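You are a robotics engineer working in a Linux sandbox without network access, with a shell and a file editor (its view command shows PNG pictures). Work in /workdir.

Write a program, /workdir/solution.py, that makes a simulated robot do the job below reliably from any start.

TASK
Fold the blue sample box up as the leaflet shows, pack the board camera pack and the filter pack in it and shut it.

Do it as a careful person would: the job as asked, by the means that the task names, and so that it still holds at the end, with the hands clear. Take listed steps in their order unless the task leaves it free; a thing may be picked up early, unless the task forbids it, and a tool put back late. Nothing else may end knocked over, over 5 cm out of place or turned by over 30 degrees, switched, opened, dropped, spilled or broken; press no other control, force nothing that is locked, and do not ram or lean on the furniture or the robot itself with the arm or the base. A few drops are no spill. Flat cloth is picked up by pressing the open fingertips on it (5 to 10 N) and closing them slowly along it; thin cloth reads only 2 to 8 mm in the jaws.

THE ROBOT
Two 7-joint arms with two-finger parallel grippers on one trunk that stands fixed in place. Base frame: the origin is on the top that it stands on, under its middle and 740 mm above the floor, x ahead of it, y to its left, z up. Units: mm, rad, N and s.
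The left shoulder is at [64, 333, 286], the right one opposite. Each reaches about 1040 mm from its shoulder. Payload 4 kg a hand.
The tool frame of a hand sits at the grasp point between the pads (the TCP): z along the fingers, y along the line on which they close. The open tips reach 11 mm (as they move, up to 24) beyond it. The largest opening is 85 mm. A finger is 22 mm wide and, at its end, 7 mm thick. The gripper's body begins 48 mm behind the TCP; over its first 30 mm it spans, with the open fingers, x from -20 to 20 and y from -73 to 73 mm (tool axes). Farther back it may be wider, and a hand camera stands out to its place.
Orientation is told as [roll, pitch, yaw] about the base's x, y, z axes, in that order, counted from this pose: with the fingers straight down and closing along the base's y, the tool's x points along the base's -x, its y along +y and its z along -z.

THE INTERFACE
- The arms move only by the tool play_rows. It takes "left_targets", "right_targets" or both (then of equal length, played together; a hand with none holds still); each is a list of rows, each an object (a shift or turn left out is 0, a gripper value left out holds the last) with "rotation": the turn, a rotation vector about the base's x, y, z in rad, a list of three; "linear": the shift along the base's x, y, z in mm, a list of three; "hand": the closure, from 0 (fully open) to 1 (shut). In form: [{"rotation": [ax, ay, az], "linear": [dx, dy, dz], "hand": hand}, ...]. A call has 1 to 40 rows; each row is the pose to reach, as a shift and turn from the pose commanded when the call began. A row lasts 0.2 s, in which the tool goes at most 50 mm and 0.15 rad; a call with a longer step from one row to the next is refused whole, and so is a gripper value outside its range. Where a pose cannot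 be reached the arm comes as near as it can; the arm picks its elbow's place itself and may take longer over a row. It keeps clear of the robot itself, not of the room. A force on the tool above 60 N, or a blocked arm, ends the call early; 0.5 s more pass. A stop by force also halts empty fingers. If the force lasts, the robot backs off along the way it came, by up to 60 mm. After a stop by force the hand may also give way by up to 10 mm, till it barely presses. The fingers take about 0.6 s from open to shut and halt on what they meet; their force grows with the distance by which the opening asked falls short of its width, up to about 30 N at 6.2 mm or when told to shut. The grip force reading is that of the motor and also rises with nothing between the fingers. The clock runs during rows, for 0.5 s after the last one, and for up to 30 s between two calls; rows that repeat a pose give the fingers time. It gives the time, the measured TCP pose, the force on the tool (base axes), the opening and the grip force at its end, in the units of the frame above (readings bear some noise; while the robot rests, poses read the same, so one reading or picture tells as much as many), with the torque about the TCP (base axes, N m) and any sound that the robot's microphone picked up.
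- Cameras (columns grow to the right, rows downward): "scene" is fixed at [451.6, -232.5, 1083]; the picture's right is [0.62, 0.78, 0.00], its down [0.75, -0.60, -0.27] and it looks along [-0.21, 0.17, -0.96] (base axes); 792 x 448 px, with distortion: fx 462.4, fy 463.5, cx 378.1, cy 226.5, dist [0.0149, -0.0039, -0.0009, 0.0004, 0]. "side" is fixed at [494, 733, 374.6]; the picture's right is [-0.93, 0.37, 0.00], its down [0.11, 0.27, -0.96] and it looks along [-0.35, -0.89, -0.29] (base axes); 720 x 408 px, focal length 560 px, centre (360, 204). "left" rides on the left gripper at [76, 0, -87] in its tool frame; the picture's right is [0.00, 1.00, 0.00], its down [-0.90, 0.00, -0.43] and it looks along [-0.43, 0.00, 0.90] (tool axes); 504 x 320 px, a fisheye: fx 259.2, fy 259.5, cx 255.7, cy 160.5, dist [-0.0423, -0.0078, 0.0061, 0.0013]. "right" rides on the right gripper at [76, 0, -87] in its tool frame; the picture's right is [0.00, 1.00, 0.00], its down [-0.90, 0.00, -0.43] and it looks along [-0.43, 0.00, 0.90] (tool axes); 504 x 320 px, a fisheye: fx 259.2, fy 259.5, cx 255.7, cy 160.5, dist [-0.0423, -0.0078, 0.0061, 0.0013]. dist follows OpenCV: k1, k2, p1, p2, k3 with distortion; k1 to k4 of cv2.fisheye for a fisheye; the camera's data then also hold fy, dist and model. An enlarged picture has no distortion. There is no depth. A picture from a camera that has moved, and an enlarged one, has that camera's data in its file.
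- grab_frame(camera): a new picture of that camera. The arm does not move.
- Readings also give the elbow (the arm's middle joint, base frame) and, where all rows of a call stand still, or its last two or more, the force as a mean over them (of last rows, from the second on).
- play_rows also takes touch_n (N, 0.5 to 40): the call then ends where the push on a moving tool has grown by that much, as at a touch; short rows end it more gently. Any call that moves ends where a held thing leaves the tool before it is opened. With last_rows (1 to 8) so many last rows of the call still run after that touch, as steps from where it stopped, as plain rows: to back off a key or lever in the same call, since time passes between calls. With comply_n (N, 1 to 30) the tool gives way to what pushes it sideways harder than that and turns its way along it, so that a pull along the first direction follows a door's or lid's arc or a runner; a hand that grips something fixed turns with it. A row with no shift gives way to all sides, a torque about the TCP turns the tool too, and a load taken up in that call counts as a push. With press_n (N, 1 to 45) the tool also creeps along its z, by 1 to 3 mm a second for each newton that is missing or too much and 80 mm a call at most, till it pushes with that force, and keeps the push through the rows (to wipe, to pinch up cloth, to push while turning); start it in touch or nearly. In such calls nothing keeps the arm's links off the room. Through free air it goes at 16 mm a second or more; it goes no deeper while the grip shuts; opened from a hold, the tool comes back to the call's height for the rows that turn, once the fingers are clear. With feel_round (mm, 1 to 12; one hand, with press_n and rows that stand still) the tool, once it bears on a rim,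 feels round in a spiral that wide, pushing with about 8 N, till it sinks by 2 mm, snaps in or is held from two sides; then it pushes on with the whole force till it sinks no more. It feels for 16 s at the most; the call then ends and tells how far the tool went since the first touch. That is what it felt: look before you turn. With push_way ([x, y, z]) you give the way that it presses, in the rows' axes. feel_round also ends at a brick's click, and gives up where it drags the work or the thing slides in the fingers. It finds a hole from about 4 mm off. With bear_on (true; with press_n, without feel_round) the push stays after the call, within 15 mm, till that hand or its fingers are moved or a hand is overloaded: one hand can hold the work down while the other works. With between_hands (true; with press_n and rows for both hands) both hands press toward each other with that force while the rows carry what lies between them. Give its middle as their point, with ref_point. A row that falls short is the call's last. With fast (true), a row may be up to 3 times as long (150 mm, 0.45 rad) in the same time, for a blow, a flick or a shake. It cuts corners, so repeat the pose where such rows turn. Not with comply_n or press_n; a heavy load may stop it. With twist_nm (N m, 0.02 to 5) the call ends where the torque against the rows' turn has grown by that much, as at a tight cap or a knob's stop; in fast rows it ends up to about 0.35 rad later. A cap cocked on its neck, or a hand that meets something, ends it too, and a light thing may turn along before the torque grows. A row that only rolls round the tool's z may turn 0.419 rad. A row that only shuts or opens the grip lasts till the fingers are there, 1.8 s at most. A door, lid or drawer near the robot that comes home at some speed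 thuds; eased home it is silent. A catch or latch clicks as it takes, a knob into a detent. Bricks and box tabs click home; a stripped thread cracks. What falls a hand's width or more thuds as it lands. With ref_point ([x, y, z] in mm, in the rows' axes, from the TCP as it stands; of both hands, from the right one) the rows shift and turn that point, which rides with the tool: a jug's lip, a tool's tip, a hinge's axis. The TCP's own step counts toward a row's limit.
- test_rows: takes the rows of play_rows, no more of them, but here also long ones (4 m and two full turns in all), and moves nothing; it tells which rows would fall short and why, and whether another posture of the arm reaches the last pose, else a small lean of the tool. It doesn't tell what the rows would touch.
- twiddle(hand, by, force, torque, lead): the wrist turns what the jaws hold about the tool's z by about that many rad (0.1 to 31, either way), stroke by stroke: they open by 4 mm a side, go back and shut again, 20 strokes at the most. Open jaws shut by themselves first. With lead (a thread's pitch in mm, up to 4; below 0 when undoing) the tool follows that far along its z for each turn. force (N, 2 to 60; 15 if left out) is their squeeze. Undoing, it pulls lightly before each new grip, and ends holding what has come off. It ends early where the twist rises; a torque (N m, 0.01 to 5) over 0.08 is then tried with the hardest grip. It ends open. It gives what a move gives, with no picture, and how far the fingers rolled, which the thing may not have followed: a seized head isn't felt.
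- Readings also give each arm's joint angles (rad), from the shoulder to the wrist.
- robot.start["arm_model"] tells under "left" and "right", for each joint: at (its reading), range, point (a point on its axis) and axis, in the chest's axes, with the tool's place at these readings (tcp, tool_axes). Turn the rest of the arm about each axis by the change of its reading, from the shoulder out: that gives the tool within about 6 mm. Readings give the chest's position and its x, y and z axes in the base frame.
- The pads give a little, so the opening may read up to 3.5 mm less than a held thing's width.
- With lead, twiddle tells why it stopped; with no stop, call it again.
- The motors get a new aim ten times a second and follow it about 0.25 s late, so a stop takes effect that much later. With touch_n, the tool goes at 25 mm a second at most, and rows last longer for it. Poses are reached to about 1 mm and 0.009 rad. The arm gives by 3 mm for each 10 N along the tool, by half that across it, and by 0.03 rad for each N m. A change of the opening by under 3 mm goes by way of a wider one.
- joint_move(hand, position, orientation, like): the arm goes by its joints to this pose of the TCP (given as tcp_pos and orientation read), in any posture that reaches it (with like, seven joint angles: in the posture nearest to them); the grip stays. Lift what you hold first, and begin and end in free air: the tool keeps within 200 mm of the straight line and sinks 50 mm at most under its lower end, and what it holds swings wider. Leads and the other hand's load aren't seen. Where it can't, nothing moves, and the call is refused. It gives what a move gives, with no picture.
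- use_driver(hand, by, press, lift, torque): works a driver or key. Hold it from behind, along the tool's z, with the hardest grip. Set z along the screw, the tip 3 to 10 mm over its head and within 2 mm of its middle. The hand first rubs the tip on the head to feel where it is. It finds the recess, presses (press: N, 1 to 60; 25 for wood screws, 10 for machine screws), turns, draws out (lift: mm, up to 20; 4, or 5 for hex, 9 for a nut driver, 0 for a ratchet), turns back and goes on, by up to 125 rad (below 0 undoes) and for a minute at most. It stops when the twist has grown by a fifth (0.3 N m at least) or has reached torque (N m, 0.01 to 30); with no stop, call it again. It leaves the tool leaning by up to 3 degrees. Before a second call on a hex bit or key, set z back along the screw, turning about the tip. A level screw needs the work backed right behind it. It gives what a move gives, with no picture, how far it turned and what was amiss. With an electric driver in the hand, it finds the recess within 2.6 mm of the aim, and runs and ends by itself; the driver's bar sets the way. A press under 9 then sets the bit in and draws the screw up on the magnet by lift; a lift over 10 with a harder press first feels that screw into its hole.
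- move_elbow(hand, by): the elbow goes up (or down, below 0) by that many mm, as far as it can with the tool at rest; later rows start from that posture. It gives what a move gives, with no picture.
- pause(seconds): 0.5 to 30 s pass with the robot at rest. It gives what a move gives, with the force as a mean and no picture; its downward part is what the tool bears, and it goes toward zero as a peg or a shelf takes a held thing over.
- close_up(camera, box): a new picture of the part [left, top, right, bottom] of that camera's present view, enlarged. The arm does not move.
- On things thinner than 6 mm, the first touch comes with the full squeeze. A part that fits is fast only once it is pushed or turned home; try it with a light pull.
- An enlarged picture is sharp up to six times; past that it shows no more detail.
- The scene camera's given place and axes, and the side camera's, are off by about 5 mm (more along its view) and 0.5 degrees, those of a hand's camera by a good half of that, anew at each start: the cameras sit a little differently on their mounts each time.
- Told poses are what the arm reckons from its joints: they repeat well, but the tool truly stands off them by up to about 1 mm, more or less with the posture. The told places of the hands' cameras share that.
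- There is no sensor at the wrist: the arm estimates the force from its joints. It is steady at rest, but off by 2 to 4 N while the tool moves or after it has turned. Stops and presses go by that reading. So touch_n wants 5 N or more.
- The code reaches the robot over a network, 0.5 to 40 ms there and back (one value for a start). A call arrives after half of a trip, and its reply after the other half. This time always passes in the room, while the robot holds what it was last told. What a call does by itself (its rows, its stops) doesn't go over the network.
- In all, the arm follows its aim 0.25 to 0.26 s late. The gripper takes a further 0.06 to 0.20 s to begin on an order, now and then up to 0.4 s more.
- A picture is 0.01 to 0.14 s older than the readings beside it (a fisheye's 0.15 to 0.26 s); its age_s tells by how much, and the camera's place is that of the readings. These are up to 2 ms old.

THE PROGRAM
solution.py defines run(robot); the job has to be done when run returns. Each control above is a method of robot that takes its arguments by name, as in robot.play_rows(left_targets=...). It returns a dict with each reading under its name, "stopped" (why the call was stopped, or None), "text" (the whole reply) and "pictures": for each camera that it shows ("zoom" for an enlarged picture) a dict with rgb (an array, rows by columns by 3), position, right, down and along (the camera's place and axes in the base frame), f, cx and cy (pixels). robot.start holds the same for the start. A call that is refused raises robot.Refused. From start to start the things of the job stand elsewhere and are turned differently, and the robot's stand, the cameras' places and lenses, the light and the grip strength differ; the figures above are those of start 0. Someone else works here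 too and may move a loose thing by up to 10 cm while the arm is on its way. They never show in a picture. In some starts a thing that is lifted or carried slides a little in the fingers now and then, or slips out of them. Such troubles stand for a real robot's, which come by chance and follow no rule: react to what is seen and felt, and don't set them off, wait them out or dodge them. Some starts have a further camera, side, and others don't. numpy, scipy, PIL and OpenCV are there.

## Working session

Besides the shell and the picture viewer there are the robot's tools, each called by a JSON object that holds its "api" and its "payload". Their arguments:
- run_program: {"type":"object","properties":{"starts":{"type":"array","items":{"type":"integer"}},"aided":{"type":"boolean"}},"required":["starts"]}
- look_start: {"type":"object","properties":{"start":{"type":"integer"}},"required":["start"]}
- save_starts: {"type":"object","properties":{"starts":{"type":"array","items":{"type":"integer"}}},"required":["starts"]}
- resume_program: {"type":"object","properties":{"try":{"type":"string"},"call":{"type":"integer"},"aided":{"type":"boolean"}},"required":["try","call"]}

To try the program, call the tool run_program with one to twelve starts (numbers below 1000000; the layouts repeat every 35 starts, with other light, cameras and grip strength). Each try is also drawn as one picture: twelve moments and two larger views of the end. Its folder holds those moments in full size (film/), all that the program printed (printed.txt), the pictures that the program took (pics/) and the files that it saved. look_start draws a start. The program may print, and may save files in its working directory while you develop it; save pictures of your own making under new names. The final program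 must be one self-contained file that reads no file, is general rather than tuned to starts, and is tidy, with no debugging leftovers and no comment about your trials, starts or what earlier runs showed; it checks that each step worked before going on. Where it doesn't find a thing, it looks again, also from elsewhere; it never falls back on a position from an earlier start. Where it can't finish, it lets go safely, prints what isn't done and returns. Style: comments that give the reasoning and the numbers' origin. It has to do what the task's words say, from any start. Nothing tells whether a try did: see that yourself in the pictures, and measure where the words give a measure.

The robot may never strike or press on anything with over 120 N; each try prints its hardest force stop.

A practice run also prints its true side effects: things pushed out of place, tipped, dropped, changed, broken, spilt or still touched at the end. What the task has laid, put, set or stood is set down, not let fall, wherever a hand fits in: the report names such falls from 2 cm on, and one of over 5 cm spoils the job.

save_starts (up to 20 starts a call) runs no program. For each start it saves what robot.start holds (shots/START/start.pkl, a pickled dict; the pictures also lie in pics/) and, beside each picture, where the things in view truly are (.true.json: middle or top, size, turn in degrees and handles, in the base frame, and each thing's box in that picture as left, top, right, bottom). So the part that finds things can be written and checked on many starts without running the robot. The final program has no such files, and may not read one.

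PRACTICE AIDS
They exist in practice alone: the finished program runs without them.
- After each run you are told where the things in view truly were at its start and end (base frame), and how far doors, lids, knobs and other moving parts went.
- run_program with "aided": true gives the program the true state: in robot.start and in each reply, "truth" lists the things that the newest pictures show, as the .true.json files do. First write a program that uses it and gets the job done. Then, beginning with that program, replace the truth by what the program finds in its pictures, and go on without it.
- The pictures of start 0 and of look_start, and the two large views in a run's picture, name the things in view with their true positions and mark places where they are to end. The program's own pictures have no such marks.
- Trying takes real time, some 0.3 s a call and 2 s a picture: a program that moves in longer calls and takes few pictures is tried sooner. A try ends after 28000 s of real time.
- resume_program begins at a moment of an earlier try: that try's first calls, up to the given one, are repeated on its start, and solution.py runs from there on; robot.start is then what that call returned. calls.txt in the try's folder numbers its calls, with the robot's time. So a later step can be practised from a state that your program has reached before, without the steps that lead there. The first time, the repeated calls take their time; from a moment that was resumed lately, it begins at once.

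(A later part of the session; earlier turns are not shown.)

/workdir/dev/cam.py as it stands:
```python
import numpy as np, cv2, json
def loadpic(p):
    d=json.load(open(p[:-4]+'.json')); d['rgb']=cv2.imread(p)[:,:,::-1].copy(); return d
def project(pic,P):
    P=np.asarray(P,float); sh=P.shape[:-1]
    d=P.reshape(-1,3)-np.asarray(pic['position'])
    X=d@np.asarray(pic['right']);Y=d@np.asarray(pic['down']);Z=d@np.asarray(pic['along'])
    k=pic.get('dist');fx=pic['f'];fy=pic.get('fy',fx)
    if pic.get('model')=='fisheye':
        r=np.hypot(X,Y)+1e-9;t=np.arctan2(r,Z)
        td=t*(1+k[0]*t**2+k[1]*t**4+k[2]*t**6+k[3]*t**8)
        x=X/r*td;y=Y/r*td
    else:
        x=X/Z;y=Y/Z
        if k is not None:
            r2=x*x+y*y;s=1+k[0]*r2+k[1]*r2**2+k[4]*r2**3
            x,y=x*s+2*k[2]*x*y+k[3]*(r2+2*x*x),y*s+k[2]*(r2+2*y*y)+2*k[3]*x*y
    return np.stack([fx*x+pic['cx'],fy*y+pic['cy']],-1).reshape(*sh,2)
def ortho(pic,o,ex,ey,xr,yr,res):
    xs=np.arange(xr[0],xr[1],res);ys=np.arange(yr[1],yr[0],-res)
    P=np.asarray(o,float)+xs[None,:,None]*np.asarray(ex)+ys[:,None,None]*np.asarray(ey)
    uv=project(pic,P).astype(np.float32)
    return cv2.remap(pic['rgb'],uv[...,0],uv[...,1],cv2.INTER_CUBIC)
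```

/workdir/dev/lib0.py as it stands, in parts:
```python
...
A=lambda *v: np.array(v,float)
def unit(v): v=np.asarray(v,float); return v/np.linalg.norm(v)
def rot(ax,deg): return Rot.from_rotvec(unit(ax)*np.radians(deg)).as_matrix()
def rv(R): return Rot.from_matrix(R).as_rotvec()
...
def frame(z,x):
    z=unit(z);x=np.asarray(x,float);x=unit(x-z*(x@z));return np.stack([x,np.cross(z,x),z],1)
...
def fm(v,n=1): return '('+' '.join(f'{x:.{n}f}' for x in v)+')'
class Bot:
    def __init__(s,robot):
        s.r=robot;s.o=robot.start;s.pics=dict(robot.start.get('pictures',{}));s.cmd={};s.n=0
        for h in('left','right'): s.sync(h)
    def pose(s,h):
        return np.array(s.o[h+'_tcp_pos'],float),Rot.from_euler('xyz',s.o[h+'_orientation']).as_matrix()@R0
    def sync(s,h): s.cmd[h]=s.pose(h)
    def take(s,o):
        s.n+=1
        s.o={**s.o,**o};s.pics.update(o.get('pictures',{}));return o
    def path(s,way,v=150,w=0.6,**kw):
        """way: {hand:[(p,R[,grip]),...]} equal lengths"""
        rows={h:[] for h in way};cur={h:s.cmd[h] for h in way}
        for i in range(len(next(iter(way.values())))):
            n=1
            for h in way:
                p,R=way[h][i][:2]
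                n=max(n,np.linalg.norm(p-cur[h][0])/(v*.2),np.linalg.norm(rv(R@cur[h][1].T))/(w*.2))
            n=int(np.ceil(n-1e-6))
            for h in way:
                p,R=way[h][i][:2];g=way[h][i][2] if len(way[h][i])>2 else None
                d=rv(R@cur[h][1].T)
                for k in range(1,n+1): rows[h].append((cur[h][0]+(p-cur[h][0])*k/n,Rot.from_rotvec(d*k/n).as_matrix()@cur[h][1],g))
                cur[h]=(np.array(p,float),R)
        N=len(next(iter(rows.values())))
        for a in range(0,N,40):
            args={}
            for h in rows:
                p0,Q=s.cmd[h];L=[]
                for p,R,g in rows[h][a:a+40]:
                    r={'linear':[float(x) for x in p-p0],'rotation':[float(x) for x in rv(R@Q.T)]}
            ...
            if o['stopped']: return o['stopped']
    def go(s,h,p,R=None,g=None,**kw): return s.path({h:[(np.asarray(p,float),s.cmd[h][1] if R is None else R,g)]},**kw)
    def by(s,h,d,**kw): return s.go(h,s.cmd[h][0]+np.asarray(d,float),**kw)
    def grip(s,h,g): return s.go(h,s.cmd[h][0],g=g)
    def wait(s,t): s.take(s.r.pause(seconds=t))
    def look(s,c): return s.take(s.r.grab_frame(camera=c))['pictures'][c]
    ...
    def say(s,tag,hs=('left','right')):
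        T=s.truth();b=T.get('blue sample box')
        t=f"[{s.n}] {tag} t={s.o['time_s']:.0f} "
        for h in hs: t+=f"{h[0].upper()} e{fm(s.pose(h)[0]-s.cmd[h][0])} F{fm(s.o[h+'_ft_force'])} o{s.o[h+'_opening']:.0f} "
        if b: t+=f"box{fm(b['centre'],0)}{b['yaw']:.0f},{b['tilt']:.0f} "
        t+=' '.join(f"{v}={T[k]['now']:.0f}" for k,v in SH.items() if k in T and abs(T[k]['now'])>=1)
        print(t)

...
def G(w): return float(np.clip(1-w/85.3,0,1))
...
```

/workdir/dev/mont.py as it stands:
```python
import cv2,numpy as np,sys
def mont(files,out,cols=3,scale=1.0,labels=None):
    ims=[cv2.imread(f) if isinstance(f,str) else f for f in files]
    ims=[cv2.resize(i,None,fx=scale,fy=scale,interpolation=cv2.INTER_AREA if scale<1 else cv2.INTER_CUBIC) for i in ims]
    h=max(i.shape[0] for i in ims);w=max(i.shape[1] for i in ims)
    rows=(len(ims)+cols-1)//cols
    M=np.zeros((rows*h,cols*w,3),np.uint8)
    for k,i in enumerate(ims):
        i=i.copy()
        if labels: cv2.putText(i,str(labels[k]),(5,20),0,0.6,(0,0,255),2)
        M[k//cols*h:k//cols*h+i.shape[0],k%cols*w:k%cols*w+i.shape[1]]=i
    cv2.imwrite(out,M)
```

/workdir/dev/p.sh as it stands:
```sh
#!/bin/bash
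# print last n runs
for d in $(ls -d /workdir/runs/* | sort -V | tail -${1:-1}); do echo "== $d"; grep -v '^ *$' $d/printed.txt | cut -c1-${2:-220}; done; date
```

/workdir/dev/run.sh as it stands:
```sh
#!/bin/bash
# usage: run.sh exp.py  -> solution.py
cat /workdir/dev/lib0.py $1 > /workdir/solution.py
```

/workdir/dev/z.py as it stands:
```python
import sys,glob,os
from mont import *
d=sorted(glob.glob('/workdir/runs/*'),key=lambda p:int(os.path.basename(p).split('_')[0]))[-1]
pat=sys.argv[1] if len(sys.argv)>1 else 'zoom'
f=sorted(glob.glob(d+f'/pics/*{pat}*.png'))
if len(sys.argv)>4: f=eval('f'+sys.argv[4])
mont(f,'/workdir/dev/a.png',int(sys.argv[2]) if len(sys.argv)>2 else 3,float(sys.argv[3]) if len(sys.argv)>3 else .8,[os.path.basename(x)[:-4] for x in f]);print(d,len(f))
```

View /workdir/dev/a.png

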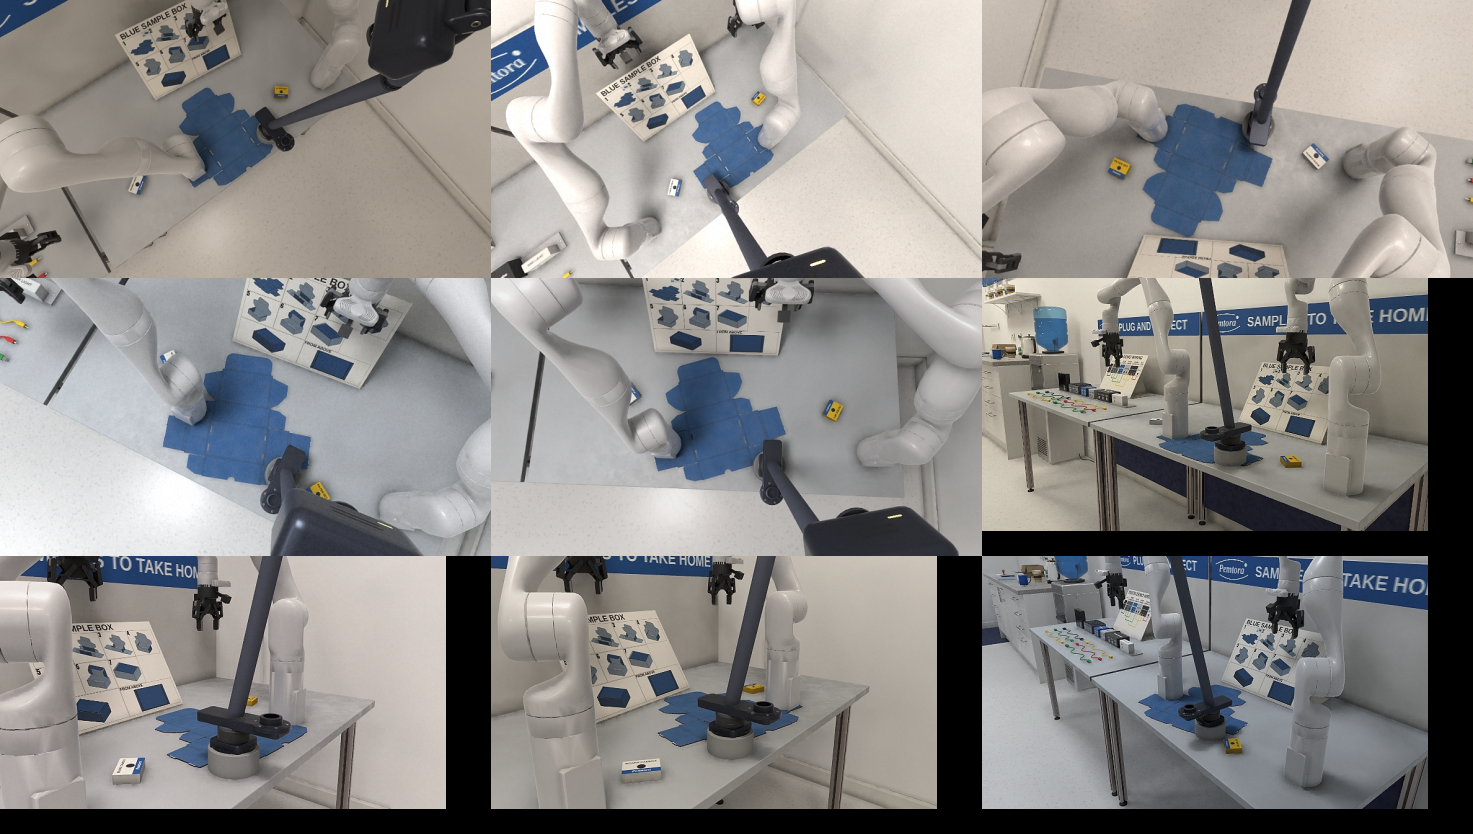

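```bash
cd /workdir; cat > dev/model.py <<'E'
"""offline reach + clearance model"""
import numpy as np,pickle,cv2
from scipy.spatial.transform import Rotation as Rot
exec(open('/workdir/dev/lib0.py').read().split('class Bot')[0])
def tiplen(w): return 24-56.83+np.sqrt(57.15**2-(w/2-6)**2)
def at(P,R,pt): return (np.asarray(P,float)-R@np.asarray(pt,float),R)
_S=pickle.load(open('/workdir/shots/32/start.pkl','rb'));ARM=_S['arm_model'];CH=np.array(_S['chest position'])
def fk(h,q):
    m=ARM[h];R=np.eye(3);t=np.zeros(3);P=[];Ax=[]
    for i in range(7):
        p=np.array(m['point'][i]);a=unit(m['axis'][i]);P.append(R@p+t+CH);Ax.append(R@a)
        Ri=Rot.from_rotvec(a*(q[i]-m['at'][i])).as_matrix();t=R@(p-Ri@p)+t;R=R@Ri
    return R@np.array(m['tcp'])+t+CH,R@np.array(m['tool_axes']).T,np.array(P),np.array(Ax)
def ik(h,p,R,q,n=60):
    rg=np.array(ARM[h]['range']);q=np.array(q,float)
    for _ in range(n):
        pp,RR,P,Ax=fk(h,q);e=np.r_[(p-pp)/300,rv(R@RR.T)]
        if np.abs(e).max()<5e-4:break
        J=np.vstack([np.cross(Ax,pp-P).T/300,Ax.T]);free=np.ones(7,bool)
        for _k in range(3):
            Jf=J*free;d=Jf.T@np.linalg.solve(Jf@Jf.T+1e-3*np.eye(6),e)
            bad=free&(((q+d>rg[:,1])&(d>0))|((q+d<rg[:,0])&(d<0)))
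            if not bad.any():break
            free&=~bad
        q=np.clip(q+d/max(1,np.abs(d).max()/.3),rg[:,0],rg[:,1])
    pp,RR,P,Ax=fk(h,q)
    return q,np.linalg.norm(p-pp)+100*np.linalg.norm(rv(R@RR.T)),P
def seed(h,p,R):
    """elbow-up posture reached from the vertical tool; returns best q, err"""
    sh=A(60,330 if h=='left' else -330,286);w=p-309.5*R[:,2];az=-np.arctan2(w[1]-sh[1],w[0]-sh[0]);best=None
    for q7 in(-2.4,-1.2,0,1.2,2.4):
        q,e,P=ik(h,p,R,[az,.2,0,1.9,0,1.,q7])
        s=e+0.3*(abs(q[2])+abs(q[4])*.3)
        if best is None or s<best[0]:best=(s,q,e,P)
    return best[1:]
def seg(y,z,a,b):
    a=np.array(a,float);d=np.array(b,float)-a;t=np.clip(((y-a[0])*d[0]+(z-a[1])*d[1])/(d@d),0,1)
    return np.hypot(y-a[0]-t*d[0],z-a[1]-t*d[1])
def ext(d2,dx): return np.where((d2>0)&(dx>0),np.hypot(d2,dx),np.maximum(d2,dx))
def rect(y,z,y0,y1,z0,z1): return ext(np.maximum(y0-y,y-y1),np.maximum(z0-z,z-z1))
def hand_parts(P,p,R,w):
    L=(P-p)@R;x,y,z=L[:,0],np.abs(L[:,1]),L[:,2];t=tiplen(w);r=np.hypot(x,y)
    J=(w/2+7,t-44.3);ph=np.arctan2(J[1]+77.2,J[0]-12.7);K=(30.6+31.7*np.cos(ph-np.radians(49.6+6.9)),-83.7+31.7*np.sin(ph-np.radians(49.6+6.9)))
    F=(J[0]+18,J[1]-6.6)
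    return {'finger':ext(rect(y,z,w/2,w/2+7,t-37.5,t),np.abs(x)-11),
     'link':np.minimum.reduce([ext(seg(y,z,J,F)-6,np.abs(x)-14),ext(seg(y,z,F,K)-6,np.abs(x)-14),ext(seg(y,z,J,(12.7,-77))-6,np.abs(x)-20),ext(seg(y,z,K,(30.6,-83.7))-6,np.abs(x)-14)]),
     'palm':np.minimum(ext(rect(y,z,-30,30,-90,-60),np.abs(x)-20),ext(r-38,np.maximum(z+76,-150-z))),
     'wrist':ext(r-46,np.maximum(z+145,-350-z)),
     'cam':np.minimum.reduce([ext(rect(x,z,55,100,-118,-72),y-22),ext(rect(x,z,30,80,-135,-105),y-15),ext(rect(x,z,30,78,-185,-150),y-45),ext(rect(x,z,-72,-35,-135,-90),y-22)])}
_g=np.stack(np.meshgrid(np.arange(-76,104,5.),np.arange(-78,79,5.),np.arange(-350,26,5.),indexing='ij'),-1).reshape(-1,3);_c={}
def hand_pts(p,R,w):
    k=round(w/5)*5
    if k not in _c:
        d=np.minimum.reduce(list(hand_parts(_g,np.zeros(3),np.eye(3),k).values()));_c[k]=_g[(d<=1)&(d>-4)]
    return p+_c[k]@R.T
def poly(pts,step=3.):
    pts=np.array(pts,np.float32);lo,hi=pts.min(0),pts.max(0)
    g=np.stack(np.meshgrid(np.arange(lo[0],hi[0],step),np.arange(lo[1],hi[1],step)),-1).reshape(-1,2)
    g=[q for q in g if cv2.pointPolygonTest(pts,(float(q[0]),float(q[1])),False)>0]
    for a,b in zip(pts,np.roll(pts,-1,0)): g+=list(np.linspace(a,b,int(np.linalg.norm(b-a)/2)+2))
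    g=np.array(g);return np.c_[g,np.full(len(g),1.5)]
def rc(x0,x1,y0,y1): return [(x0,y0),(x1,y0),(x1,y1),(x0,y1)]
EAR=[(85,56.5),(130,56.5),(134.5,61),(134.5,97),(109,111.5),(85,113)]
WING=[(77,117.5),(100,127),(109,135),(115,143),(128.5,160),(128.5,194),(78.5,212),(77,212)]
PAN={'base':(None,poly(rc(-88,88,-54,54)),Z,Z),'F':('base',poly(rc(-85.5,85.5,-115,-54)),A(0,-54,1.5),-X),'B':('base',poly(rc(-85.5,85.5,54,115)),A(0,54,1.5),X),
 'L':('B',poly(rc(-78.5,78.5,115,219.5)),A(0,115,1.5),X),'T':('L',poly([(-72.5,219.5),(72.5,219.5),(72.5,256),(67,269),(54.5,274),(-54.5,274),(-67,269),(-72.5,256)]),A(0,219.5,1.5),X)}
for n,s in(('r',1),('l',-1)):
    m=lambda P,t=1:poly([(s*x,t*y) for x,y in P])
    PAN[n+'fe']=('F',m(EAR,-1),A(s*85,0,1.5),-s*Y);PAN[n+'be']=('B',m(EAR),A(s*85,0,1.5),-s*Y);PAN[n+'w']=('L',m(WING),A(s*77,0,1.5),-s*Y)
    PAN[n+'o']=('base',m(rc(88,149.5,-55.3,55.3)),A(s*88,0,1.5),-s*Y);PAN[n+'t']=(n+'o',m(rc(149.5,156,-51,51)),A(s*149.5,0,1.5),-s*Y)
    PAN[n+'i']=(n+'t',m([(156,-51),(214.3,-48.3),(214.3,-38),(217.5,-38),(217.5,38),(214.3,38),(214.3,48.3),(156,51)]),A(s*156,0,1.5),-s*Y)
def xf(n,ang):
    par,_,o,ax=PAN[n]
    if par is None:return np.eye(3),np.zeros(3)
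    R,t=xf(par,ang);Ri=rot(ax,ang.get(n,0));return R@Ri,R@(o-Ri@o)+t
def pt_on(n,ang,p): R,t=xf(n,ang);return R@np.asarray(p,float)+t
def mast(P):
    r=np.hypot(P[:,0],P[:,1])
    return np.minimum.reduce([ext(r-50,P[:,2]-95),ext(rect(P[:,0],P[:,1],-110,65,-28,28),np.abs(P[:,2]-105)-12),np.hypot(P[:,0]+.13*(P[:,2]-110),P[:,1])-20])
def check(tag,hands,ang,c=A(262,0,0),yaw=90,lim=6,reach=True,Qb=None):
    """hands {h:(p,R,w)} in box frame"""
    Q=rot(Z,yaw);out=[]
    for h,(p,R,w) in hands.items():
        o=[]
        for n in PAN:
            Rr,t=xf(n,ang);P=PAN[n][1]@Rr.T+t
            if Qb is not None:P=P@Qb[0].T+Qb[1]
            for k,d in hand_parts(P,p,R,w).items():
                if d.min()-1.5<(lim if k!='finger' else 2):o.append(f'{k}/{n}={d.min()-1.5:.0f}')
        pw,Rw=c+Q@p,Q@R;HP=hand_pts(pw,Rw,w);m=mast(HP).min()
        if m<25:o.append(f'mast={m:.0f}')
        if HP[:,2].min()<-2:o.append(f'table={HP[:,2].min():.0f}')
        wd=np.linalg.norm(pw-309.5*Rw[:,2]-A(60,330 if h=='left' else -330,286));s=f'{h[0].upper()} wd{wd:.0f} xmax{HP[:,0].max():.0f}'
        if reach:
            q,e,P=seed(h,pw,Rw);s+=f' q5-7 {fm(q[4:])} el{fm(P[3],0)}'+(f' IKERR{e:.0f}' if e>1 else '')
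        out.append(s+' '+' '.join(o))
    if len(hands)==2:
        a,b=hands.values();out.append(f'HH={min(d.min() for d in hand_parts(hand_pts(*a),*b).values()):.0f}')
    print(tag,' | '.join(out))
E
cd dev; cat > t1.py <<'E'
from model import *
import time;t=time.time()
for az in range(0,360,45):
  R=frame(-Z,rot(Z,az)@X)
  check(f'az{az}',{'left':(A(62,0,27),R,0),'right':(A(-62,0,27),R,0)},{'F':87,'B':85})
print(time.time()-t)
E
python3 t1.py
```

```text
az0 L wd339 xmax324 q5-7 (-0.0 0.3 -2.5) el(205 145 634) finger/base=-0 link/L=-1 link/rw=-0 | R wd339 xmax324 q5-7 (-0.7 1.2 -2.4) el(321 -644 387) IKERR413 finger/base=-0 link/L=-1 link/lw=-0 | HH=-18
az45 L wd339 xmax328 q5-7 (0.1 0.3 2.9) el(215 152 634) finger/base=-0 cam/T=-5 cam/rw=-16 | R wd339 xmax328 q5-7 (-1.5 0.1 -2.1) el(468 -357 386) IKERR301 finger/base=-0 cam/L=-17 cam/T=-13 | HH=-0
az90 L wd339 xmax333 q5-7 (-0.0 0.3 2.3) el(204 144 635) finger/base=-0 cam/L=-15 cam/T=-9 cam/rw=-9 | R wd339 xmax333 q5-7 (-0.0 0.3 2.2) el(206 -146 635) finger/base=-0 cam/L=-15 cam/T=-9 cam/lw=-8 | HH=5
az135 L wd339 xmax328 q5-7 (0.0 0.3 1.4) el(210 148 634) finger/base=-0 cam/L=-16 cam/T=-13 | R wd339 xmax328 q5-7 (0.7 0.4 2.3) el(268 -190 624) finger/base=-0 cam/T=-5 cam/lw=-17 | HH=-0
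az180 L wd339 xmax320 q5-7 (-0.1 0.3 0.7) el(199 140 635) finger/base=-0 link/L=-1 link/rw=-0 | R wd339 xmax320 q5-7 (-0.6 1.3 1.2) el(305 -664 360) IKERR433 finger/base=-0 link/L=-1 link/lw=-0 | HH=-13
az225 L wd339 xmax348 q5-7 (-0.0 0.3 -0.1) el(205 144 635) finger/base=-0 cam/rw=-3 | R wd339 xmax348 q5-7 (0.5 0.4 -2.2) el(255 -181 628) finger/base=-0 cam/L=-2 cam/T=3 | HH=0
az270 L wd339 xmax361 q5-7 (0.0 0.3 -1.0) el(210 149 634) finger/base=-0 cam/L=-9 cam/T=3 cam/rw=-9 | R wd339 xmax361 q5-7 (-0.5 1.3 2.1) el(282 -633 477) IKERR453 finger/base=-0 cam/L=-9 cam/T=3 cam/lw=-8 | HH=1
az315 L wd339 xmax348 q5-7 (-0.1 0.3 -1.6) el(200 141 635) finger/base=-0 cam/L=-3 cam/T=3 | R wd339 xmax348 q5-7 (-0.8 1.2 -2.4) el(306 -665 218) IKERR380 finger/base=-0 cam/lw=-2 | HH=1
3.5224533081054688
```

```bash
cd /workdir/dev; cat > t1.py <<'E'
from model import *
print(ARM['right'])
for h,a in(('left',.9),('right',-.9)):
    p,R,P,_=fk(h,[a,.2,0,1.9,0,1.,0]);print(p,R.round(2).tolist(),P[3])
E
python3 t1.py
```

```text
{'at': [0.15551, 0.62221, 0.87354, 1.33064, -0.46967, 1.4001, -2.44119], 'range': [[-3.05433, 3.05433], [-2.19911, 2.19911], [-3.05433, 3.05433], [0.03491, 2.53073], [-3.05433, 3.05433], [-2.04204, 2.04204], [-3.05433, 3.05433]], 'point': [[60.0, -330.0, -128.3], [60.8, -335.3, 0.0], [183.0, -322.6, 171.0], [307.4, -298.9, 339.1], [467.6, -426.8, 300.7], [547.5, -494.0, 282.7], [547.5, -493.9, 115.2]], 'axis': [[0.0, 0.0, 1.0], [-0.1549, 0.9879, 0.0], [-0.5759, -0.0903, -0.8125], [0.5159, 0.7309, -0.4469], [-0.753, 0.6356, 0.1703], [0.6449, 0.7643, -0.001], [0.0009, 0.0005, 1.0]], 'slides': [False, False, False, False, False, False, False], 'tcp': [547.4, -494.0, -26.8], 'tool_axes': [[-1.0, 0.0005, 0.0009], [0.0005, 1.0, -0.0005], [-0.0009, -0.0005, -1.0]]}
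[287.7  41.1 230.2] [[0.62, -0.78, 0.03], [-0.78, -0.62, -0.03], [0.04, -0.0, -1.0]] [116.3 268.1 698.1]
[ 289.8 -617.   230.1] [[0.62, -0.78, 0.03], [-0.78, -0.62, -0.03], [0.04, -0.0, -1.0]] [ 107.8 -398.6  698.1]
```

```bash
cd /workdir/dev; sed -i 's/az=-np.arctan2(w\[1\]-sh\[1\],w\[0\]-sh\[0\]);/az=np.arctan2(w[1]-sh[1],w[0]-sh[0])*(-1 if h=="left" else 1);/' model.py
cat > t1.py <<'E'
from model import *
Rl=frame(-Z,X);HB=A(0,54,1.5)
for th,tilt,side in ((0,0,15),(60,20,15),(80,20,15),(90,20,15)):
 for az,back,xb in((180,8,-70),(225,5,-70),(270,0,-70),(135,0,-70)):
  Rb=rot(X,-th);F=HB+Rb@A(0,-108,0);R=rot(X,-tilt)
  a=at(F+R@A(62,0,35),R@rot(Y,side)@Rl,[0,0,24])
  bb=at(A(xb,105,3),rot(X,-back)@frame(-Z,rot(Z,az)@X),[0,0,24])
  check(f'th{th} az{az}',{'left':(*a,3),'right':(*bb,0)},{'F':90-th+tilt,'B':th},Qb=(Rb,HB-Rb@HB))
E
python3 t1.py | sed 's/q5-7//g; s/finger\/F=-0//'
```

```text
th0 az180 L wd322 xmax378  (-0.6 0.2 -1.6) el(245 236 652)  | R wd269 xmax203  (0.8 0.2 2.6) el(100 -114 645) finger/B=-1 finger/L=2 | HH=116
th0 az225 L wd322 xmax378  (-0.6 0.2 -1.6) el(245 236 652)  | R wd273 xmax234  (0.3 0.1 -2.4) el(109 -117 646) finger/B=-1 finger/L=-1 finger/lbe=1 mast=18 | HH=120
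th0 az270 L wd322 xmax378  (-0.6 0.2 -1.6) el(245 236 652)  | R wd282 xmax256  (-0.0 0.2 -1.2) el(142 -127 645) finger/B=-0 finger/L=-0 finger/lw=1 | HH=76
th0 az135 L wd322 xmax378  (-0.6 0.2 -1.6) el(245 236 652)  | R wd282 xmax223  (0.1 0.2 2.7) el(146 -129 645) finger/B=-0 finger/L=-0 finger/lbe=1 finger/lw=2 | HH=90
th60 az180 L wd246 xmax280  (1.0 0.2 2.6) el(87 294 704)  | R wd269 xmax203  (0.8 0.2 2.6) el(100 -114 645) finger/B=-1 finger/L=2 | HH=65
th60 az225 L wd246 xmax280  (1.0 0.2 2.6) el(87 294 704)  | R wd273 xmax234  (0.3 0.1 -2.4) el(109 -117 646) finger/B=-1 finger/L=-1 finger/lbe=1 mast=18 | HH=59
th60 az270 L wd246 xmax280  (1.0 0.2 2.6) el(87 294 704)  | R wd282 xmax256  (-0.0 0.2 -1.2) el(142 -127 645) cam/base=5 cam/F=-11 finger/B=-0 finger/L=-0 cam/lfe=-9 finger/lw=1 cam/lo=5 | HH=51
th60 az135 L wd246 xmax280  (1.0 0.2 2.6) el(87 294 704)  | R wd282 xmax223  (0.1 0.2 2.7) el(146 -129 645) finger/B=-0 finger/L=-0 finger/lbe=1 finger/lw=2 | HH=51
th80 az180 L wd245 xmax245  (0.9 0.3 2.7) el(69 317 706)  | R wd269 xmax203  (0.8 0.2 2.6) el(100 -114 645) finger/B=-1 finger/L=2 | HH=51
th80 az225 L wd245 xmax245  (0.9 0.3 2.7) el(69 317 706)  | R wd273 xmax234  (0.3 0.1 -2.4) el(109 -117 646) finger/B=-1 finger/L=-1 cam/lfe=-13 finger/lbe=1 cam/lo=-5 mast=18 | HH=48
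th80 az270 L wd245 xmax245  (0.9 0.3 2.7) el(69 317 706)  | R wd282 xmax256  (-0.0 0.2 -1.2) el(142 -127 645) cam/base=-10 wrist/F=6 cam/F=-15 finger/B=-0 finger/L=-0 cam/lfe=-9 finger/lw=1 cam/lo=-6 | HH=47
th80 az135 L wd245 xmax245  (0.9 0.3 2.7) el(69 317 706)  | R wd282 xmax223  (0.1 0.2 2.7) el(146 -129 645) wrist/F=6 cam/F=-10 finger/B=-0 finger/L=-0 finger/lbe=1 finger/lw=2 | HH=47
th90 az180 L wd243 xmax226  (0.9 0.4 2.6) el(67 322 706)  | R wd269 xmax203  (0.8 0.2 2.6) el(100 -114 645) link/base=1 finger/B=-1 finger/L=2 link/lo=3 | HH=47
th90 az225 L wd243 xmax226  (0.9 0.4 2.6) el(67 322 706)  | R wd273 xmax234  (0.3 0.1 -2.4) el(109 -117 646) link/base=4 cam/base=6 palm/F=5 cam/F=4 finger/B=-1 finger/L=-1 cam/lfe=-23 finger/lbe=1 cam/lo=-8 cam/lt=-3 cam/li=1 mast=18 | HH=47
th90 az270 L wd243 xmax226  (0.9 0.4 2.6) el(67 322 706)  | R wd282 xmax256  (-0.0 0.2 -1.2) el(142 -127 645) cam/base=2 palm/F=-9 wrist/F=4 cam/F=-11 finger/B=-0 finger/L=-0 palm/lfe=-5 wrist/lfe=6 cam/lfe=-2 finger/lw=1 cam/lo=2 | HH=47
th90 az135 L wd243 xmax226  (0.9 0.4 2.6) el(67 322 706)  | R wd282 xmax223  (0.1 0.2 2.7) el(146 -129 645) palm/F=-9 wrist/F=4 cam/F=-20 finger/B=-0 finger/L=-0 palm/lfe=-5 wrist/lfe=6 finger/lbe=1 finger/lw=2 link/lo=-2 | HH=47
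```

```bash
cd /workdir/dev; python3 - <<'E'
s=open('lib0.py').read()
s=s.replace("class Bot:",'''DOWN=frame(-Z,X)
def tool(az,lx=0,ly=0):
    """tool pointing down, camera toward az, wrist leaning lx deg toward +x, ly toward +y"""
    u=unit([np.tan(np.radians(lx)),np.tan(np.radians(ly)),1]);return frame(-u,rot(Z,az)@X)
def split(h,p,R):
    ax=np.cross(-Z,R[:,2]);n=np.linalg.norm(ax);t=ax/n*np.arctan2(n,-R[2,2]) if n>1e-9 else ax
    V=Rot.from_rotvec(-t).as_matrix()@R;w=p-309.5*R[:,2]-A(60,330 if h=='left' else -330,0)
    out=np.arctan2(w[1],w[0]);az=np.arctan2(V[1,0],V[0,0])
    return np.r_[t,out+(az-out+np.pi)%(2*np.pi)-np.pi]
def join(s): return Rot.from_rotvec(s[:3]).as_matrix()@rot(Z,np.degrees(s[3]))@DOWN
class Bot:''')
s=s.replace("np.linalg.norm(rv(R@cur[h][1].T))/(w*.2))","np.linalg.norm(split(h,p,R)-split(h,*cur[h]))/(w*.2))")
s=s.replace("d=rv(R@cur[h][1].T)\n","s0=split(h,*cur[h]);d=split(h,p,R)-s0\n")
s=s.replace("Rot.from_rotvec(d*k/n).as_matrix()@cur[h][1],g","join(s0+d*k/n),g")
s=s.replace("    def go(s,h","""    c=A(262,0,0);Q=rot(Z,90)
    def W(s,p,R,g=None,pt=(0,0,24)): return (s.c+s.Q@(np.asarray(p,float)-R@np.asarray(pt,float)),s.Q@R,g)
    def mv(s,h,*wps,**kw): return s.path({h:list(wps)},**kw)
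    def press(s,h,p,R,n):
        s.mv(h,s.W(np.asarray(p,float)+8*Z,R,1));s.by(h,[0,0,-18],touch_n=6);s.path({h:[s.cmd[h]]*6},press_n=n,bear_on=True)
    def go(s,h""")
s=s.replace("w=0.6,**kw","w=0.65,**kw")
open('lib0.py','w').write(s)
E
cat > e12.py <<'E'
def run(robot):
    b=Bot(robot);W=b.W
    b.by('left',[0,0,5]);HB=A(62,54,1.5)
    def hold(th):
        F=HB+rot(X,-th)@A(0,-108,0);R=rot(X,-min(th,20))
        return W(F+R@A(0,0,35),R@DOWN)
    p,R,_=hold(0);b.go('left',p+5*Z,R,v=60);b.go('left',p,R);b.say('canon')
    b.mv('right',W([-70,105,60],tool(180,0,8)));b.press('right',[-70,105,3],tool(180,0,8),15)
    b.mv('left',*[hold(k) for k in range(0,86,5)],v=80);b.look('scene');b.say('th85')
    b.wait(6);b.look('side')
    b.mv('left',*[hold(k) for k in range(85,49,-5)],v=80)
    b.by('right',[0,0,30]);b.sync('right');b.mv('right',W([-110,110,130],tool(180,0,0)),W([-300,-60,250],tool(180)));b.say('away')
    b.c=A(262,-70,0);b.Q=rot(Z,104);b.mv('left',hold(50),v=60);b.look('scene');b.say('shifted')
    b.mv('left',*[hold(k) for k in range(50,-1,-5)],v=60);b.look('scene');b.say('down');b.look('side')
    b.c=A(262,0,0);b.Q=rot(Z,90);b.mv('left',hold(0),v=60);b.look('scene');b.say('back')
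    b.grip('left',G(50));b.by('left',[0,0,60]);b.say('released')
    b.mv('left',W([175,0,90],tool(0,0,-10)));b.press('left',[175,0,3],tool(0,0,-10),15);b.look('scene');b.look('side');b.say('held')
    print(' '*3000)
E
./run.sh e12.py
```

```text
(no output)
```

{"api": "resume_program", "payload": {"try": "018_start32", "call": 106, "aided": true}}

```text
start 32: the program ran to its end; ended at 370 s after 31 calls; force stops 0; side effects: none; picture: runs/021_start32/film.png
truly, at the start (base frame, mm): blue sample box middle [251.0, -30.0, 2.0], turned 104.0 degrees; board camera pack middle [208.0, -333.0, 10.0], turned -120.0 degrees; blue sample box inside top [247.0, -31.0, 3.0], turned 104.0 degrees; filter pack middle [81.0, 159.0, 9.0], turned 98.0 degrees; blue sample box front wall middle [333.0, -10.0, 2.0], turned to 0.0 degrees (shut 90.0, open 0.0); blue sample box right front ear middle [307.0, 95.0, 2.0], turned to -0.0 degrees (shut 90.0, open 0.0); blue sample box left front ear middle [357.0, -116.0, 2.0], turned to -0.0 degrees (shut 90.0, open 0.0)
truly, at the end (base frame, mm): blue sample box middle [283.0, -9.0, 4.0], turned 115.0 degrees; board camera pack middle [208.0, -333.0, 10.0], turned -120.0 degrees; blue sample box inside top [279.0, -11.0, 5.0], turned 115.0 degrees; filter pack middle [256.0, 348.0, 9.0], turned 155.0 degrees; blue sample box right front ear middle [299.0, 118.0, 32.0], turned to -12.3 degrees (shut 90.0, open 0.0); blue sample box right inner wall middle [203.0, 159.0, 4.0], turned to 0.4 degrees (shut 90.0, open 0.0); blue sample box right wall top middle [218.0, 129.0, 4.0], turned to 0.2 degrees (shut 90.0, open 0.0); blue sample box right outer wall middle [232.0, 98.0, 4.0], turned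 to 0.0 degrees (shut 90.0, open 0.0); blue sample box right back ear middle [163.0, 54.0, 11.0], turned to 1.4 degrees (shut 90.0, open 0.0); blue sample box front wall middle [341.0, 18.0, 35.0], turned to 67.5 degrees (shut 90.0, open 0.0); blue sample box back wall middle [208.0, -45.0, 11.0], turned to 19.5 degrees (shut 90.0, open 0.0); blue sample box right lid wing middle [93.0, 11.0, 33.0], turned to 0.8 degrees (shut 90.0, open 0.0); blue sample box left front ear middle [391.0, -78.0, 32.0], turned to -12.2 degrees (shut 90.0, open 0.0); blue sample box lid middle [136.0, -79.0, 33.0], turned to -1.7 degrees (shut 90.0, open 0.0); blue sample box left inner wall middle [362.0, -178.0, 5.0], turned to 0.6 degrees (shut 90.0, open 0.0); blue sample box left outer wall middle [334.0, -117.0, 4.0], turned to 0.0 degrees (shut 90.0, open 0.0)
truly, parts that move: blue sample box front wall turns from 90 (shut) to 0 (open) degrees: 0 at the start, 0 to 89.9 on the way, 67.5 at the end; blue sample box right front ear turns from 90 (shut) to 0 (open) degrees: -0 at the start, -12.4 to -0 on the way, -12.3 at the end; blue sample box left front ear turns from 90 (shut) to 0 (open) degrees: -0 at the start, -12.4 to -0 on the way, -12.2 at the end; blue sample box right outer wall turns from 90 (shut) to 0 (open) degrees: 0 at the start, 0 to 9.4 on the way, 0 at the end; blue sample box right wall top turns from 90 (shut) to 0 (open) degrees: -0 at the start, -0 to 5.4 on the way, 0.2 at the end; blue sample box right inner wall turns from 90 (shut) to 0 (open) degrees: -0 at the start, -0 to 4.8 on the way, 0.4 at the end; blue sample box right back ear turns from 90 (shut) to 0 (open) degrees: 0 at the start, 0 to 3.2 on the way, 1.4 at the end; blue sample box back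 wall turns from 90 (shut) to 0 (open) degrees: 0.2 at the start, 0.1 to 81.4 on the way, 19.5 at the end
```

```bash
cd /workdir; dev/p.sh; cd dev;python3 z.py side 3 0.7 "[-3:]"
```

```text
== /workdir/runs/021_start32
[3] canon t=313 L e(0.4 -0.2 0.0) F(-1.1 -0.6 2.5) o3 R e(0.0 0.0 0.0) F(-0.3 -0.5 0.9) o0 box(262 0 2)90,0 F=90 rfe=-12 lfe=-12
[9] th85 t=325 L e(1.6 0.7 0.9) F(3.4 0.3 2.0) o3 R e(-0.3 0.3 0.2) F(-1.9 -1.3 14.0) o0 box(214 1 57)91,82 F=29 B=80 rfe=-12 lfe=-12 L=2
[14] away t=337 L e(0.5 -0.1 0.1) F(-0.8 0.1 1.9) o3 R e(-0.4 0.4 -0.1) F(0.0 1.2 0.7) o0 box(242 0 43)90,49 F=61 B=49 rfe=-12 lfe=-12
[17] shifted t=348 L e(0.7 -0.3 0.1) F(7.8 0.3 -0.7) o3 R e(-0.6 0.7 -0.5) F(-1.1 0.7 0.7) o0 box(239 -83 52)102,43 F=67 B=40 rfe=-12 lfe=-12 ro=1 rt=1 ri=1 lo=-2
[20] down t=361 L e(0.6 -0.5 1.8) F(-0.4 1.4 6.4) o3 R e(-0.6 0.7 -0.5) F(0.2 0.5 -0.2) o0 box(260 -63 8)104,4 F=89 B=11 rfe=-12 lfe=-12 rbe=3 lbe=1 ro=4 ri=1 lo=-1
[23] back t=362 L e(0.9 -1.0 0.8) F(-0.8 -4.0 2.4) o12 R e(-0.6 0.7 -0.5) F(-0.4 1.1 -0.5) o0 box(288 -10 6)113,3 F=89 B=12 rfe=-12 lfe=-12 rbe=2 lbe=1 ro=3 ri=1 lo=-1
[25] released t=364 L e(0.7 -0.4 0.8) F(-0.5 -0.7 0.6) o50 R e(-0.6 0.7 -0.5) F(0.1 1.1 0.0) o0 box(283 -10 19)114,18 F=68 B=19 rfe=-12 lfe=-12 rbe=1 lbe=1 ri=1
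[31] held t=370 L e(0.0 0.0 0.0) F(-1.4 4.2 17.1) o0 R e(-0.7 0.7 -0.4) F(0.8 1.5 -0.1) o0 box(283 -9 4)115,3 F=68 B=20 rfe=-12 lfe=-12 rbe=1 L=-2
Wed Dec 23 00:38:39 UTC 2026
/workdir/runs/021_start32 3
```

View /workdir/dev/a.png

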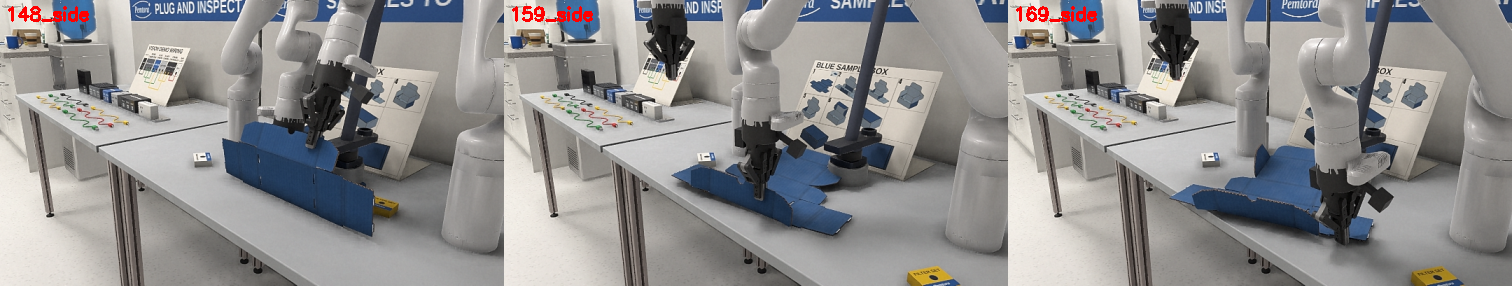

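```bash
cd /workdir/dev; python3 -c "
from mont import *
import glob,os
f=sorted(glob.glob('../runs/021_start32/film/*.png'))[-8:-1]+sorted(glob.glob('../runs/021_start32/pics/*scene.png'))[-5:-3]
mont([cv2.imread(x)[:,100:620] for x in f],'a.png',3,.9,[os.path.basename(x) for x in f])"; tail -32 ../runs/021_start32/calls.txt | tr '\n' ';'
```

```text
106 310.5 s grab_frame;107 311.2 s play_rows;108 312.3 s play_rows;109 313.0 s play_rows;110 316.6 s play_rows;111 317.6 s play_rows;112 318.7 s play_rows;113 320.4 s play_rows;114 324.6 s play_rows;115 324.6 s grab_frame;116 331.1 s pause;117 331.1 s grab_frame;118 333.2 s play_rows;119 333.9 s play_rows;120 337.2 s play_rows;121 345.7 s play_rows;122 347.7 s play_rows;123 347.7 s grab_frame;124 356.2 s play_rows;125 360.6 s play_rows;126 360.6 s grab_frame;127 360.6 s grab_frame;128 362.3 s play_rows;129 362.3 s grab_frame;130 363.4 s play_rows;131 364.3 s play_rows;132 365.9 s play_rows;133 366.9 s play_rows;134 368.3 s play_rows;135 370.0 s play_rows;136 370.0 s grab_frame;137 370.0 s grab_frame;
```

View /workdir/dev/a.png

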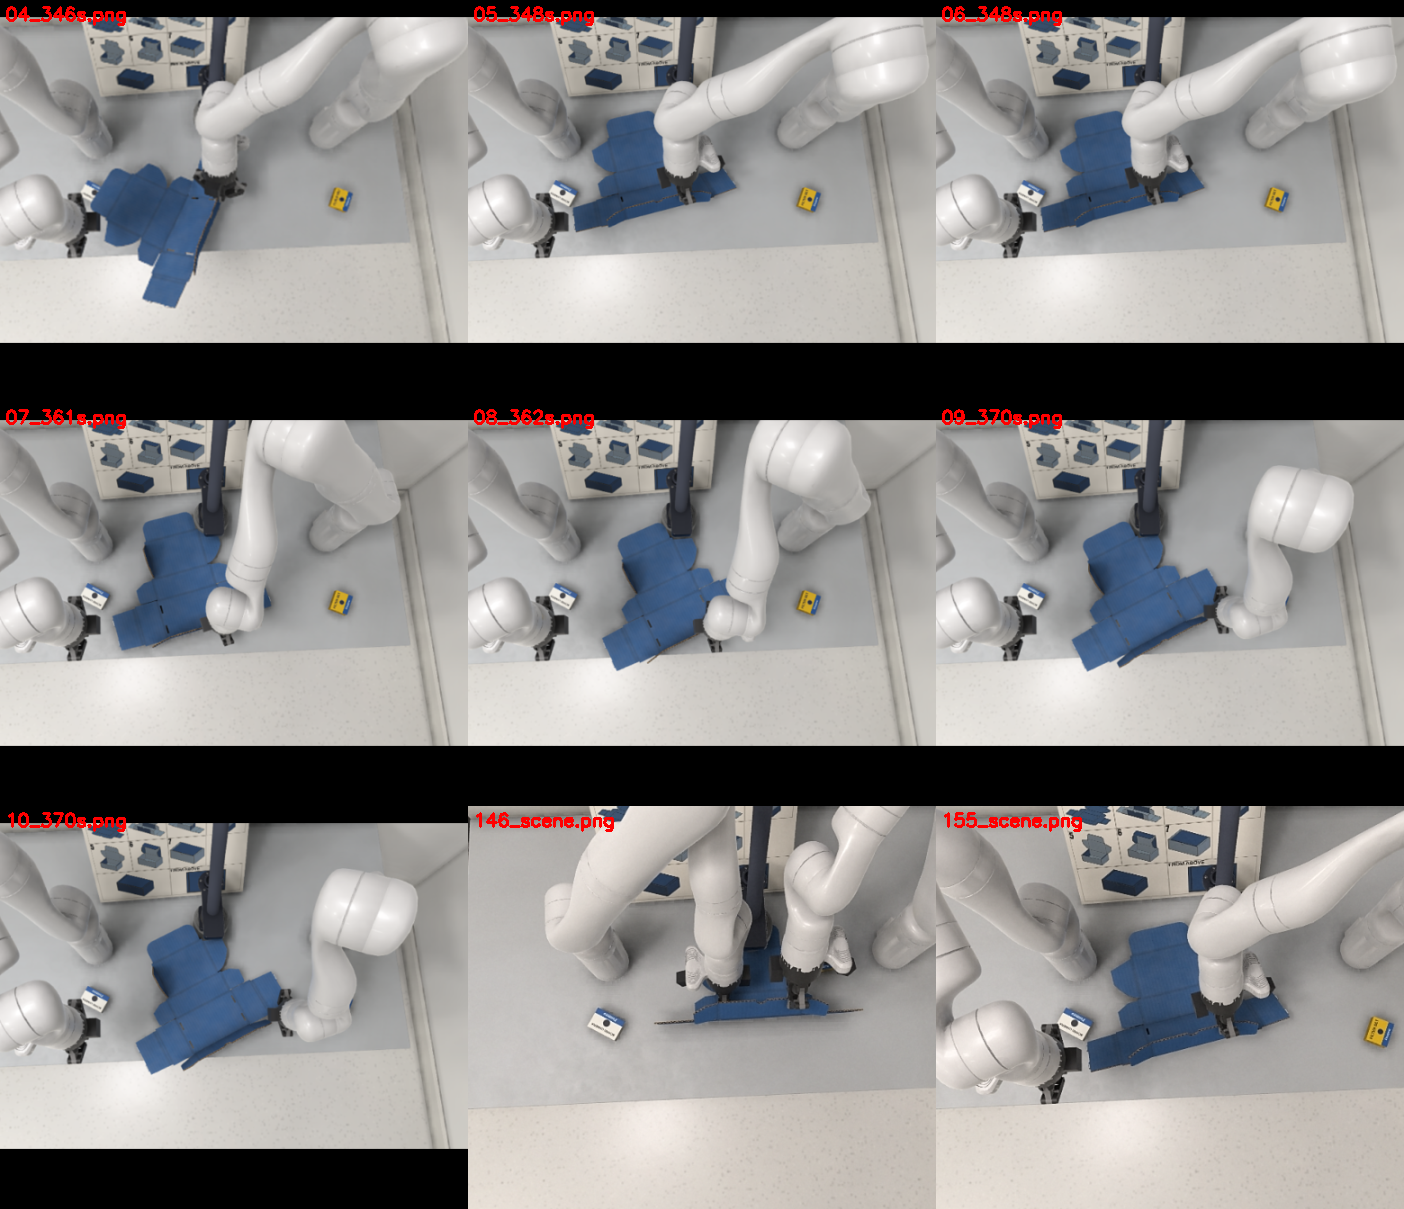

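```bash
cd /workdir/dev; python3 - <<'E'
s=open('lib0.py').read()
s=s.replace("class Bot:","""def delta(h,a,b,unwind):
    d=split(h,*b)-split(h,*a)
    if not unwind or abs((d[3]+np.pi)%(2*np.pi)-np.pi)<.8: d[3]=(d[3]+np.pi)%(2*np.pi)-np.pi
    return d
class Bot:""")
s=s.replace("np.linalg.norm(split(h,p,R)-split(h,*cur[h]))","np.linalg.norm(delta(h,cur[h],(p,R),unwind))")
s=s.replace("d=split(h,p,R)-s0\n","d=delta(h,cur[h],(p,R),unwind)\n")
s=s.replace("w=0.65,**kw","w=0.65,unwind=False,**kw")
open('lib0.py','w').write(s)
E
python3 - <<'E'
s=open('/workdir/dev/e12.py').read()
a=s.index("    b.by('left',[0,0,5])");e=s.index("    b.c=A(262,-70")
s=s[:a]+"""    HB=A(62,54,1.5)
    def hold(th):
        F=HB+rot(X,-th)@A(0,-108,0);R=rot(X,-min(th,20))
        return W(F+R@A(0,0,35),R@DOWN)
"""+s[e:]
open('/workdir/dev/e13.py','w').write(s)
E
./run.sh e13.py
```

```text
(no output)
```

{"api": "resume_program", "payload": {"try": "021_start32", "call": 120, "aided": true}}

```text
start 32: the program ran to its end; ended at 351 s after 15 calls; force stops 0; side effects: sample box right inner is still touched; picture: runs/022_start32/film.png
truly, at the start (base frame, mm): blue sample box middle [251.0, -30.0, 2.0], turned 104.0 degrees; board camera pack middle [208.0, -333.0, 10.0], turned -120.0 degrees; blue sample box inside top [247.0, -31.0, 3.0], turned 104.0 degrees; filter pack middle [81.0, 159.0, 9.0], turned 98.0 degrees; blue sample box front wall middle [333.0, -10.0, 2.0], turned to 0.0 degrees (shut 90.0, open 0.0); blue sample box right front ear middle [307.0, 95.0, 2.0], turned to -0.0 degrees (shut 90.0, open 0.0); blue sample box left front ear middle [357.0, -116.0, 2.0], turned to -0.0 degrees (shut 90.0, open 0.0)
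truly, at the end (base frame, mm): blue sample box middle [285.0, -20.0, 2.0], turned 112.0 degrees; board camera pack middle [208.0, -333.0, 10.0], turned -120.0 degrees; blue sample box inside top [281.0, -22.0, 3.0], turned 112.0 degrees; filter pack middle [81.0, 159.0, 9.0], turned 98.0 degrees; blue sample box right inner wall middle [216.0, 153.0, 2.0], turned to 0.3 degrees (shut 90.0, open 0.0); blue sample box right wall top middle [228.0, 122.0, 2.0], turned to -0.2 degrees (shut 90.0, open 0.0); blue sample box right front ear middle [310.0, 106.0, 26.0], turned to -12.3 degrees (shut 90.0, open 0.0); blue sample box right outer wall middle [241.0, 90.0, 2.0], turned to -0.1 degrees (shut 90.0, open 0.0); blue sample box right back ear middle [169.0, 51.0, 13.0], turned to 0.0 degrees (shut 90.0, open 0.0); blue sample box front wall middle [346.0, 4.0, 29.0], turned to 67.4 degrees (shut 90.0, open 0.0); blue sample box right lid wing middle [100.0, 13.0, 44.0], turned to -0.3 degrees (shut 90.0, open 0.0); blue sample box back wall middle [208.0, -51.0, 13.0], turned to 22.6 degrees (shut 90.0, open 0.0); blue sample box lid middle [137.0, -79.0, 44.0], turned to -1.5 degrees (shut 90.0, open 0.0); blue sample box left inner wall middle [354.0, -193.0, 2.0], turned to -0.0 degrees (shut 90.0, open 0.0); blue sample box left front ear middle [390.0, -95.0, 26.0], turned to -12.3 degrees (shut 90.0, open 0.0); blue sample box left lid wing middle [173.0, -171.0, 44.0], turned to 0.9 degrees (shut 90.0, open 0.0)
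truly, parts that move: blue sample box front wall turns from 90 (shut) to 0 (open) degrees: 0 at the start, 0 to 89.9 on the way, 67.4 at the end; blue sample box right front ear turns from 90 (shut) to 0 (open) degrees: -0 at the start, -12.4 to -0 on the way, -12.3 at the end; blue sample box left front ear turns from 90 (shut) to 0 (open) degrees: -0 at the start, -12.4 to -0 on the way, -12.3 at the end; blue sample box right outer wall turns from 90 (shut) to 0 (open) degrees: 0 at the start, -0.1 to 0.4 on the way, -0.1 at the end; blue sample box right wall top turns from 90 (shut) to 0 (open) degrees: -0 at the start, -0.3 to -0 on the way, -0.2 at the end; blue sample box right inner wall turns from 90 (shut) to 0 (open) degrees: -0 at the start, -0.4 to 0.3 on the way, 0.3 at the end; blue sample box right back ear turns from 90 (shut) to 0 (open) degrees: 0 at the start, 0 to 0 on the way, 0 at the end; blue sample box back wall turns from 90 (shut) to 0 (open) degrees: 0.2 at the start, 0.1 to 81.4 on the way, 22.6 at the end
```

```bash
cd /workdir; dev/p.sh; cd dev;python3 z.py side 3 0.7 "[-2:]"
```

```text
== /workdir/runs/022_start32
[2] shifted t=339 L e(-0.2 -0.3 -0.1) F(-1.3 0.0 1.7) o3 R e(-0.2 0.3 -0.4) F(0.8 0.4 0.3) o0 box(241 -75 44)104,48 F=62 B=47 rfe=-12 lfe=-12
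[4] down t=342 L e(-0.1 -0.7 0.8) F(-1.0 -0.3 3.3) o3 R e(-0.2 0.3 -0.4) F(0.3 0.9 0.1) o0 box(262 -71 2)104,0 F=89 B=12 rfe=-12 lfe=-12
[7] back t=344 L e(-0.2 -1.1 0.6) F(-0.8 -4.6 2.0) o11 R e(-0.2 0.3 -0.4) F(0.1 1.1 0.9) o0 box(288 -18 2)111,0 F=89 B=12 rfe=-12 lfe=-12
[9] released t=346 L e(-0.1 -0.4 0.1) F(-0.2 0.2 0.5) o50 R e(-0.2 0.3 -0.4) F(0.4 1.2 0.2) o0 box(283 -20 22)111,21 F=68 B=22 rfe=-12 lfe=-12
[15] held t=351 L e(0.0 0.0 0.0) F(1.1 1.9 14.3) o0 R e(-0.3 0.3 -0.4) F(-0.2 0.1 -0.1) o0 box(285 -20 2)112,0 F=67 B=23 rfe=-12 lfe=-12 L=-2
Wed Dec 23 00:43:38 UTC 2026
/workdir/runs/022_start32 2
```

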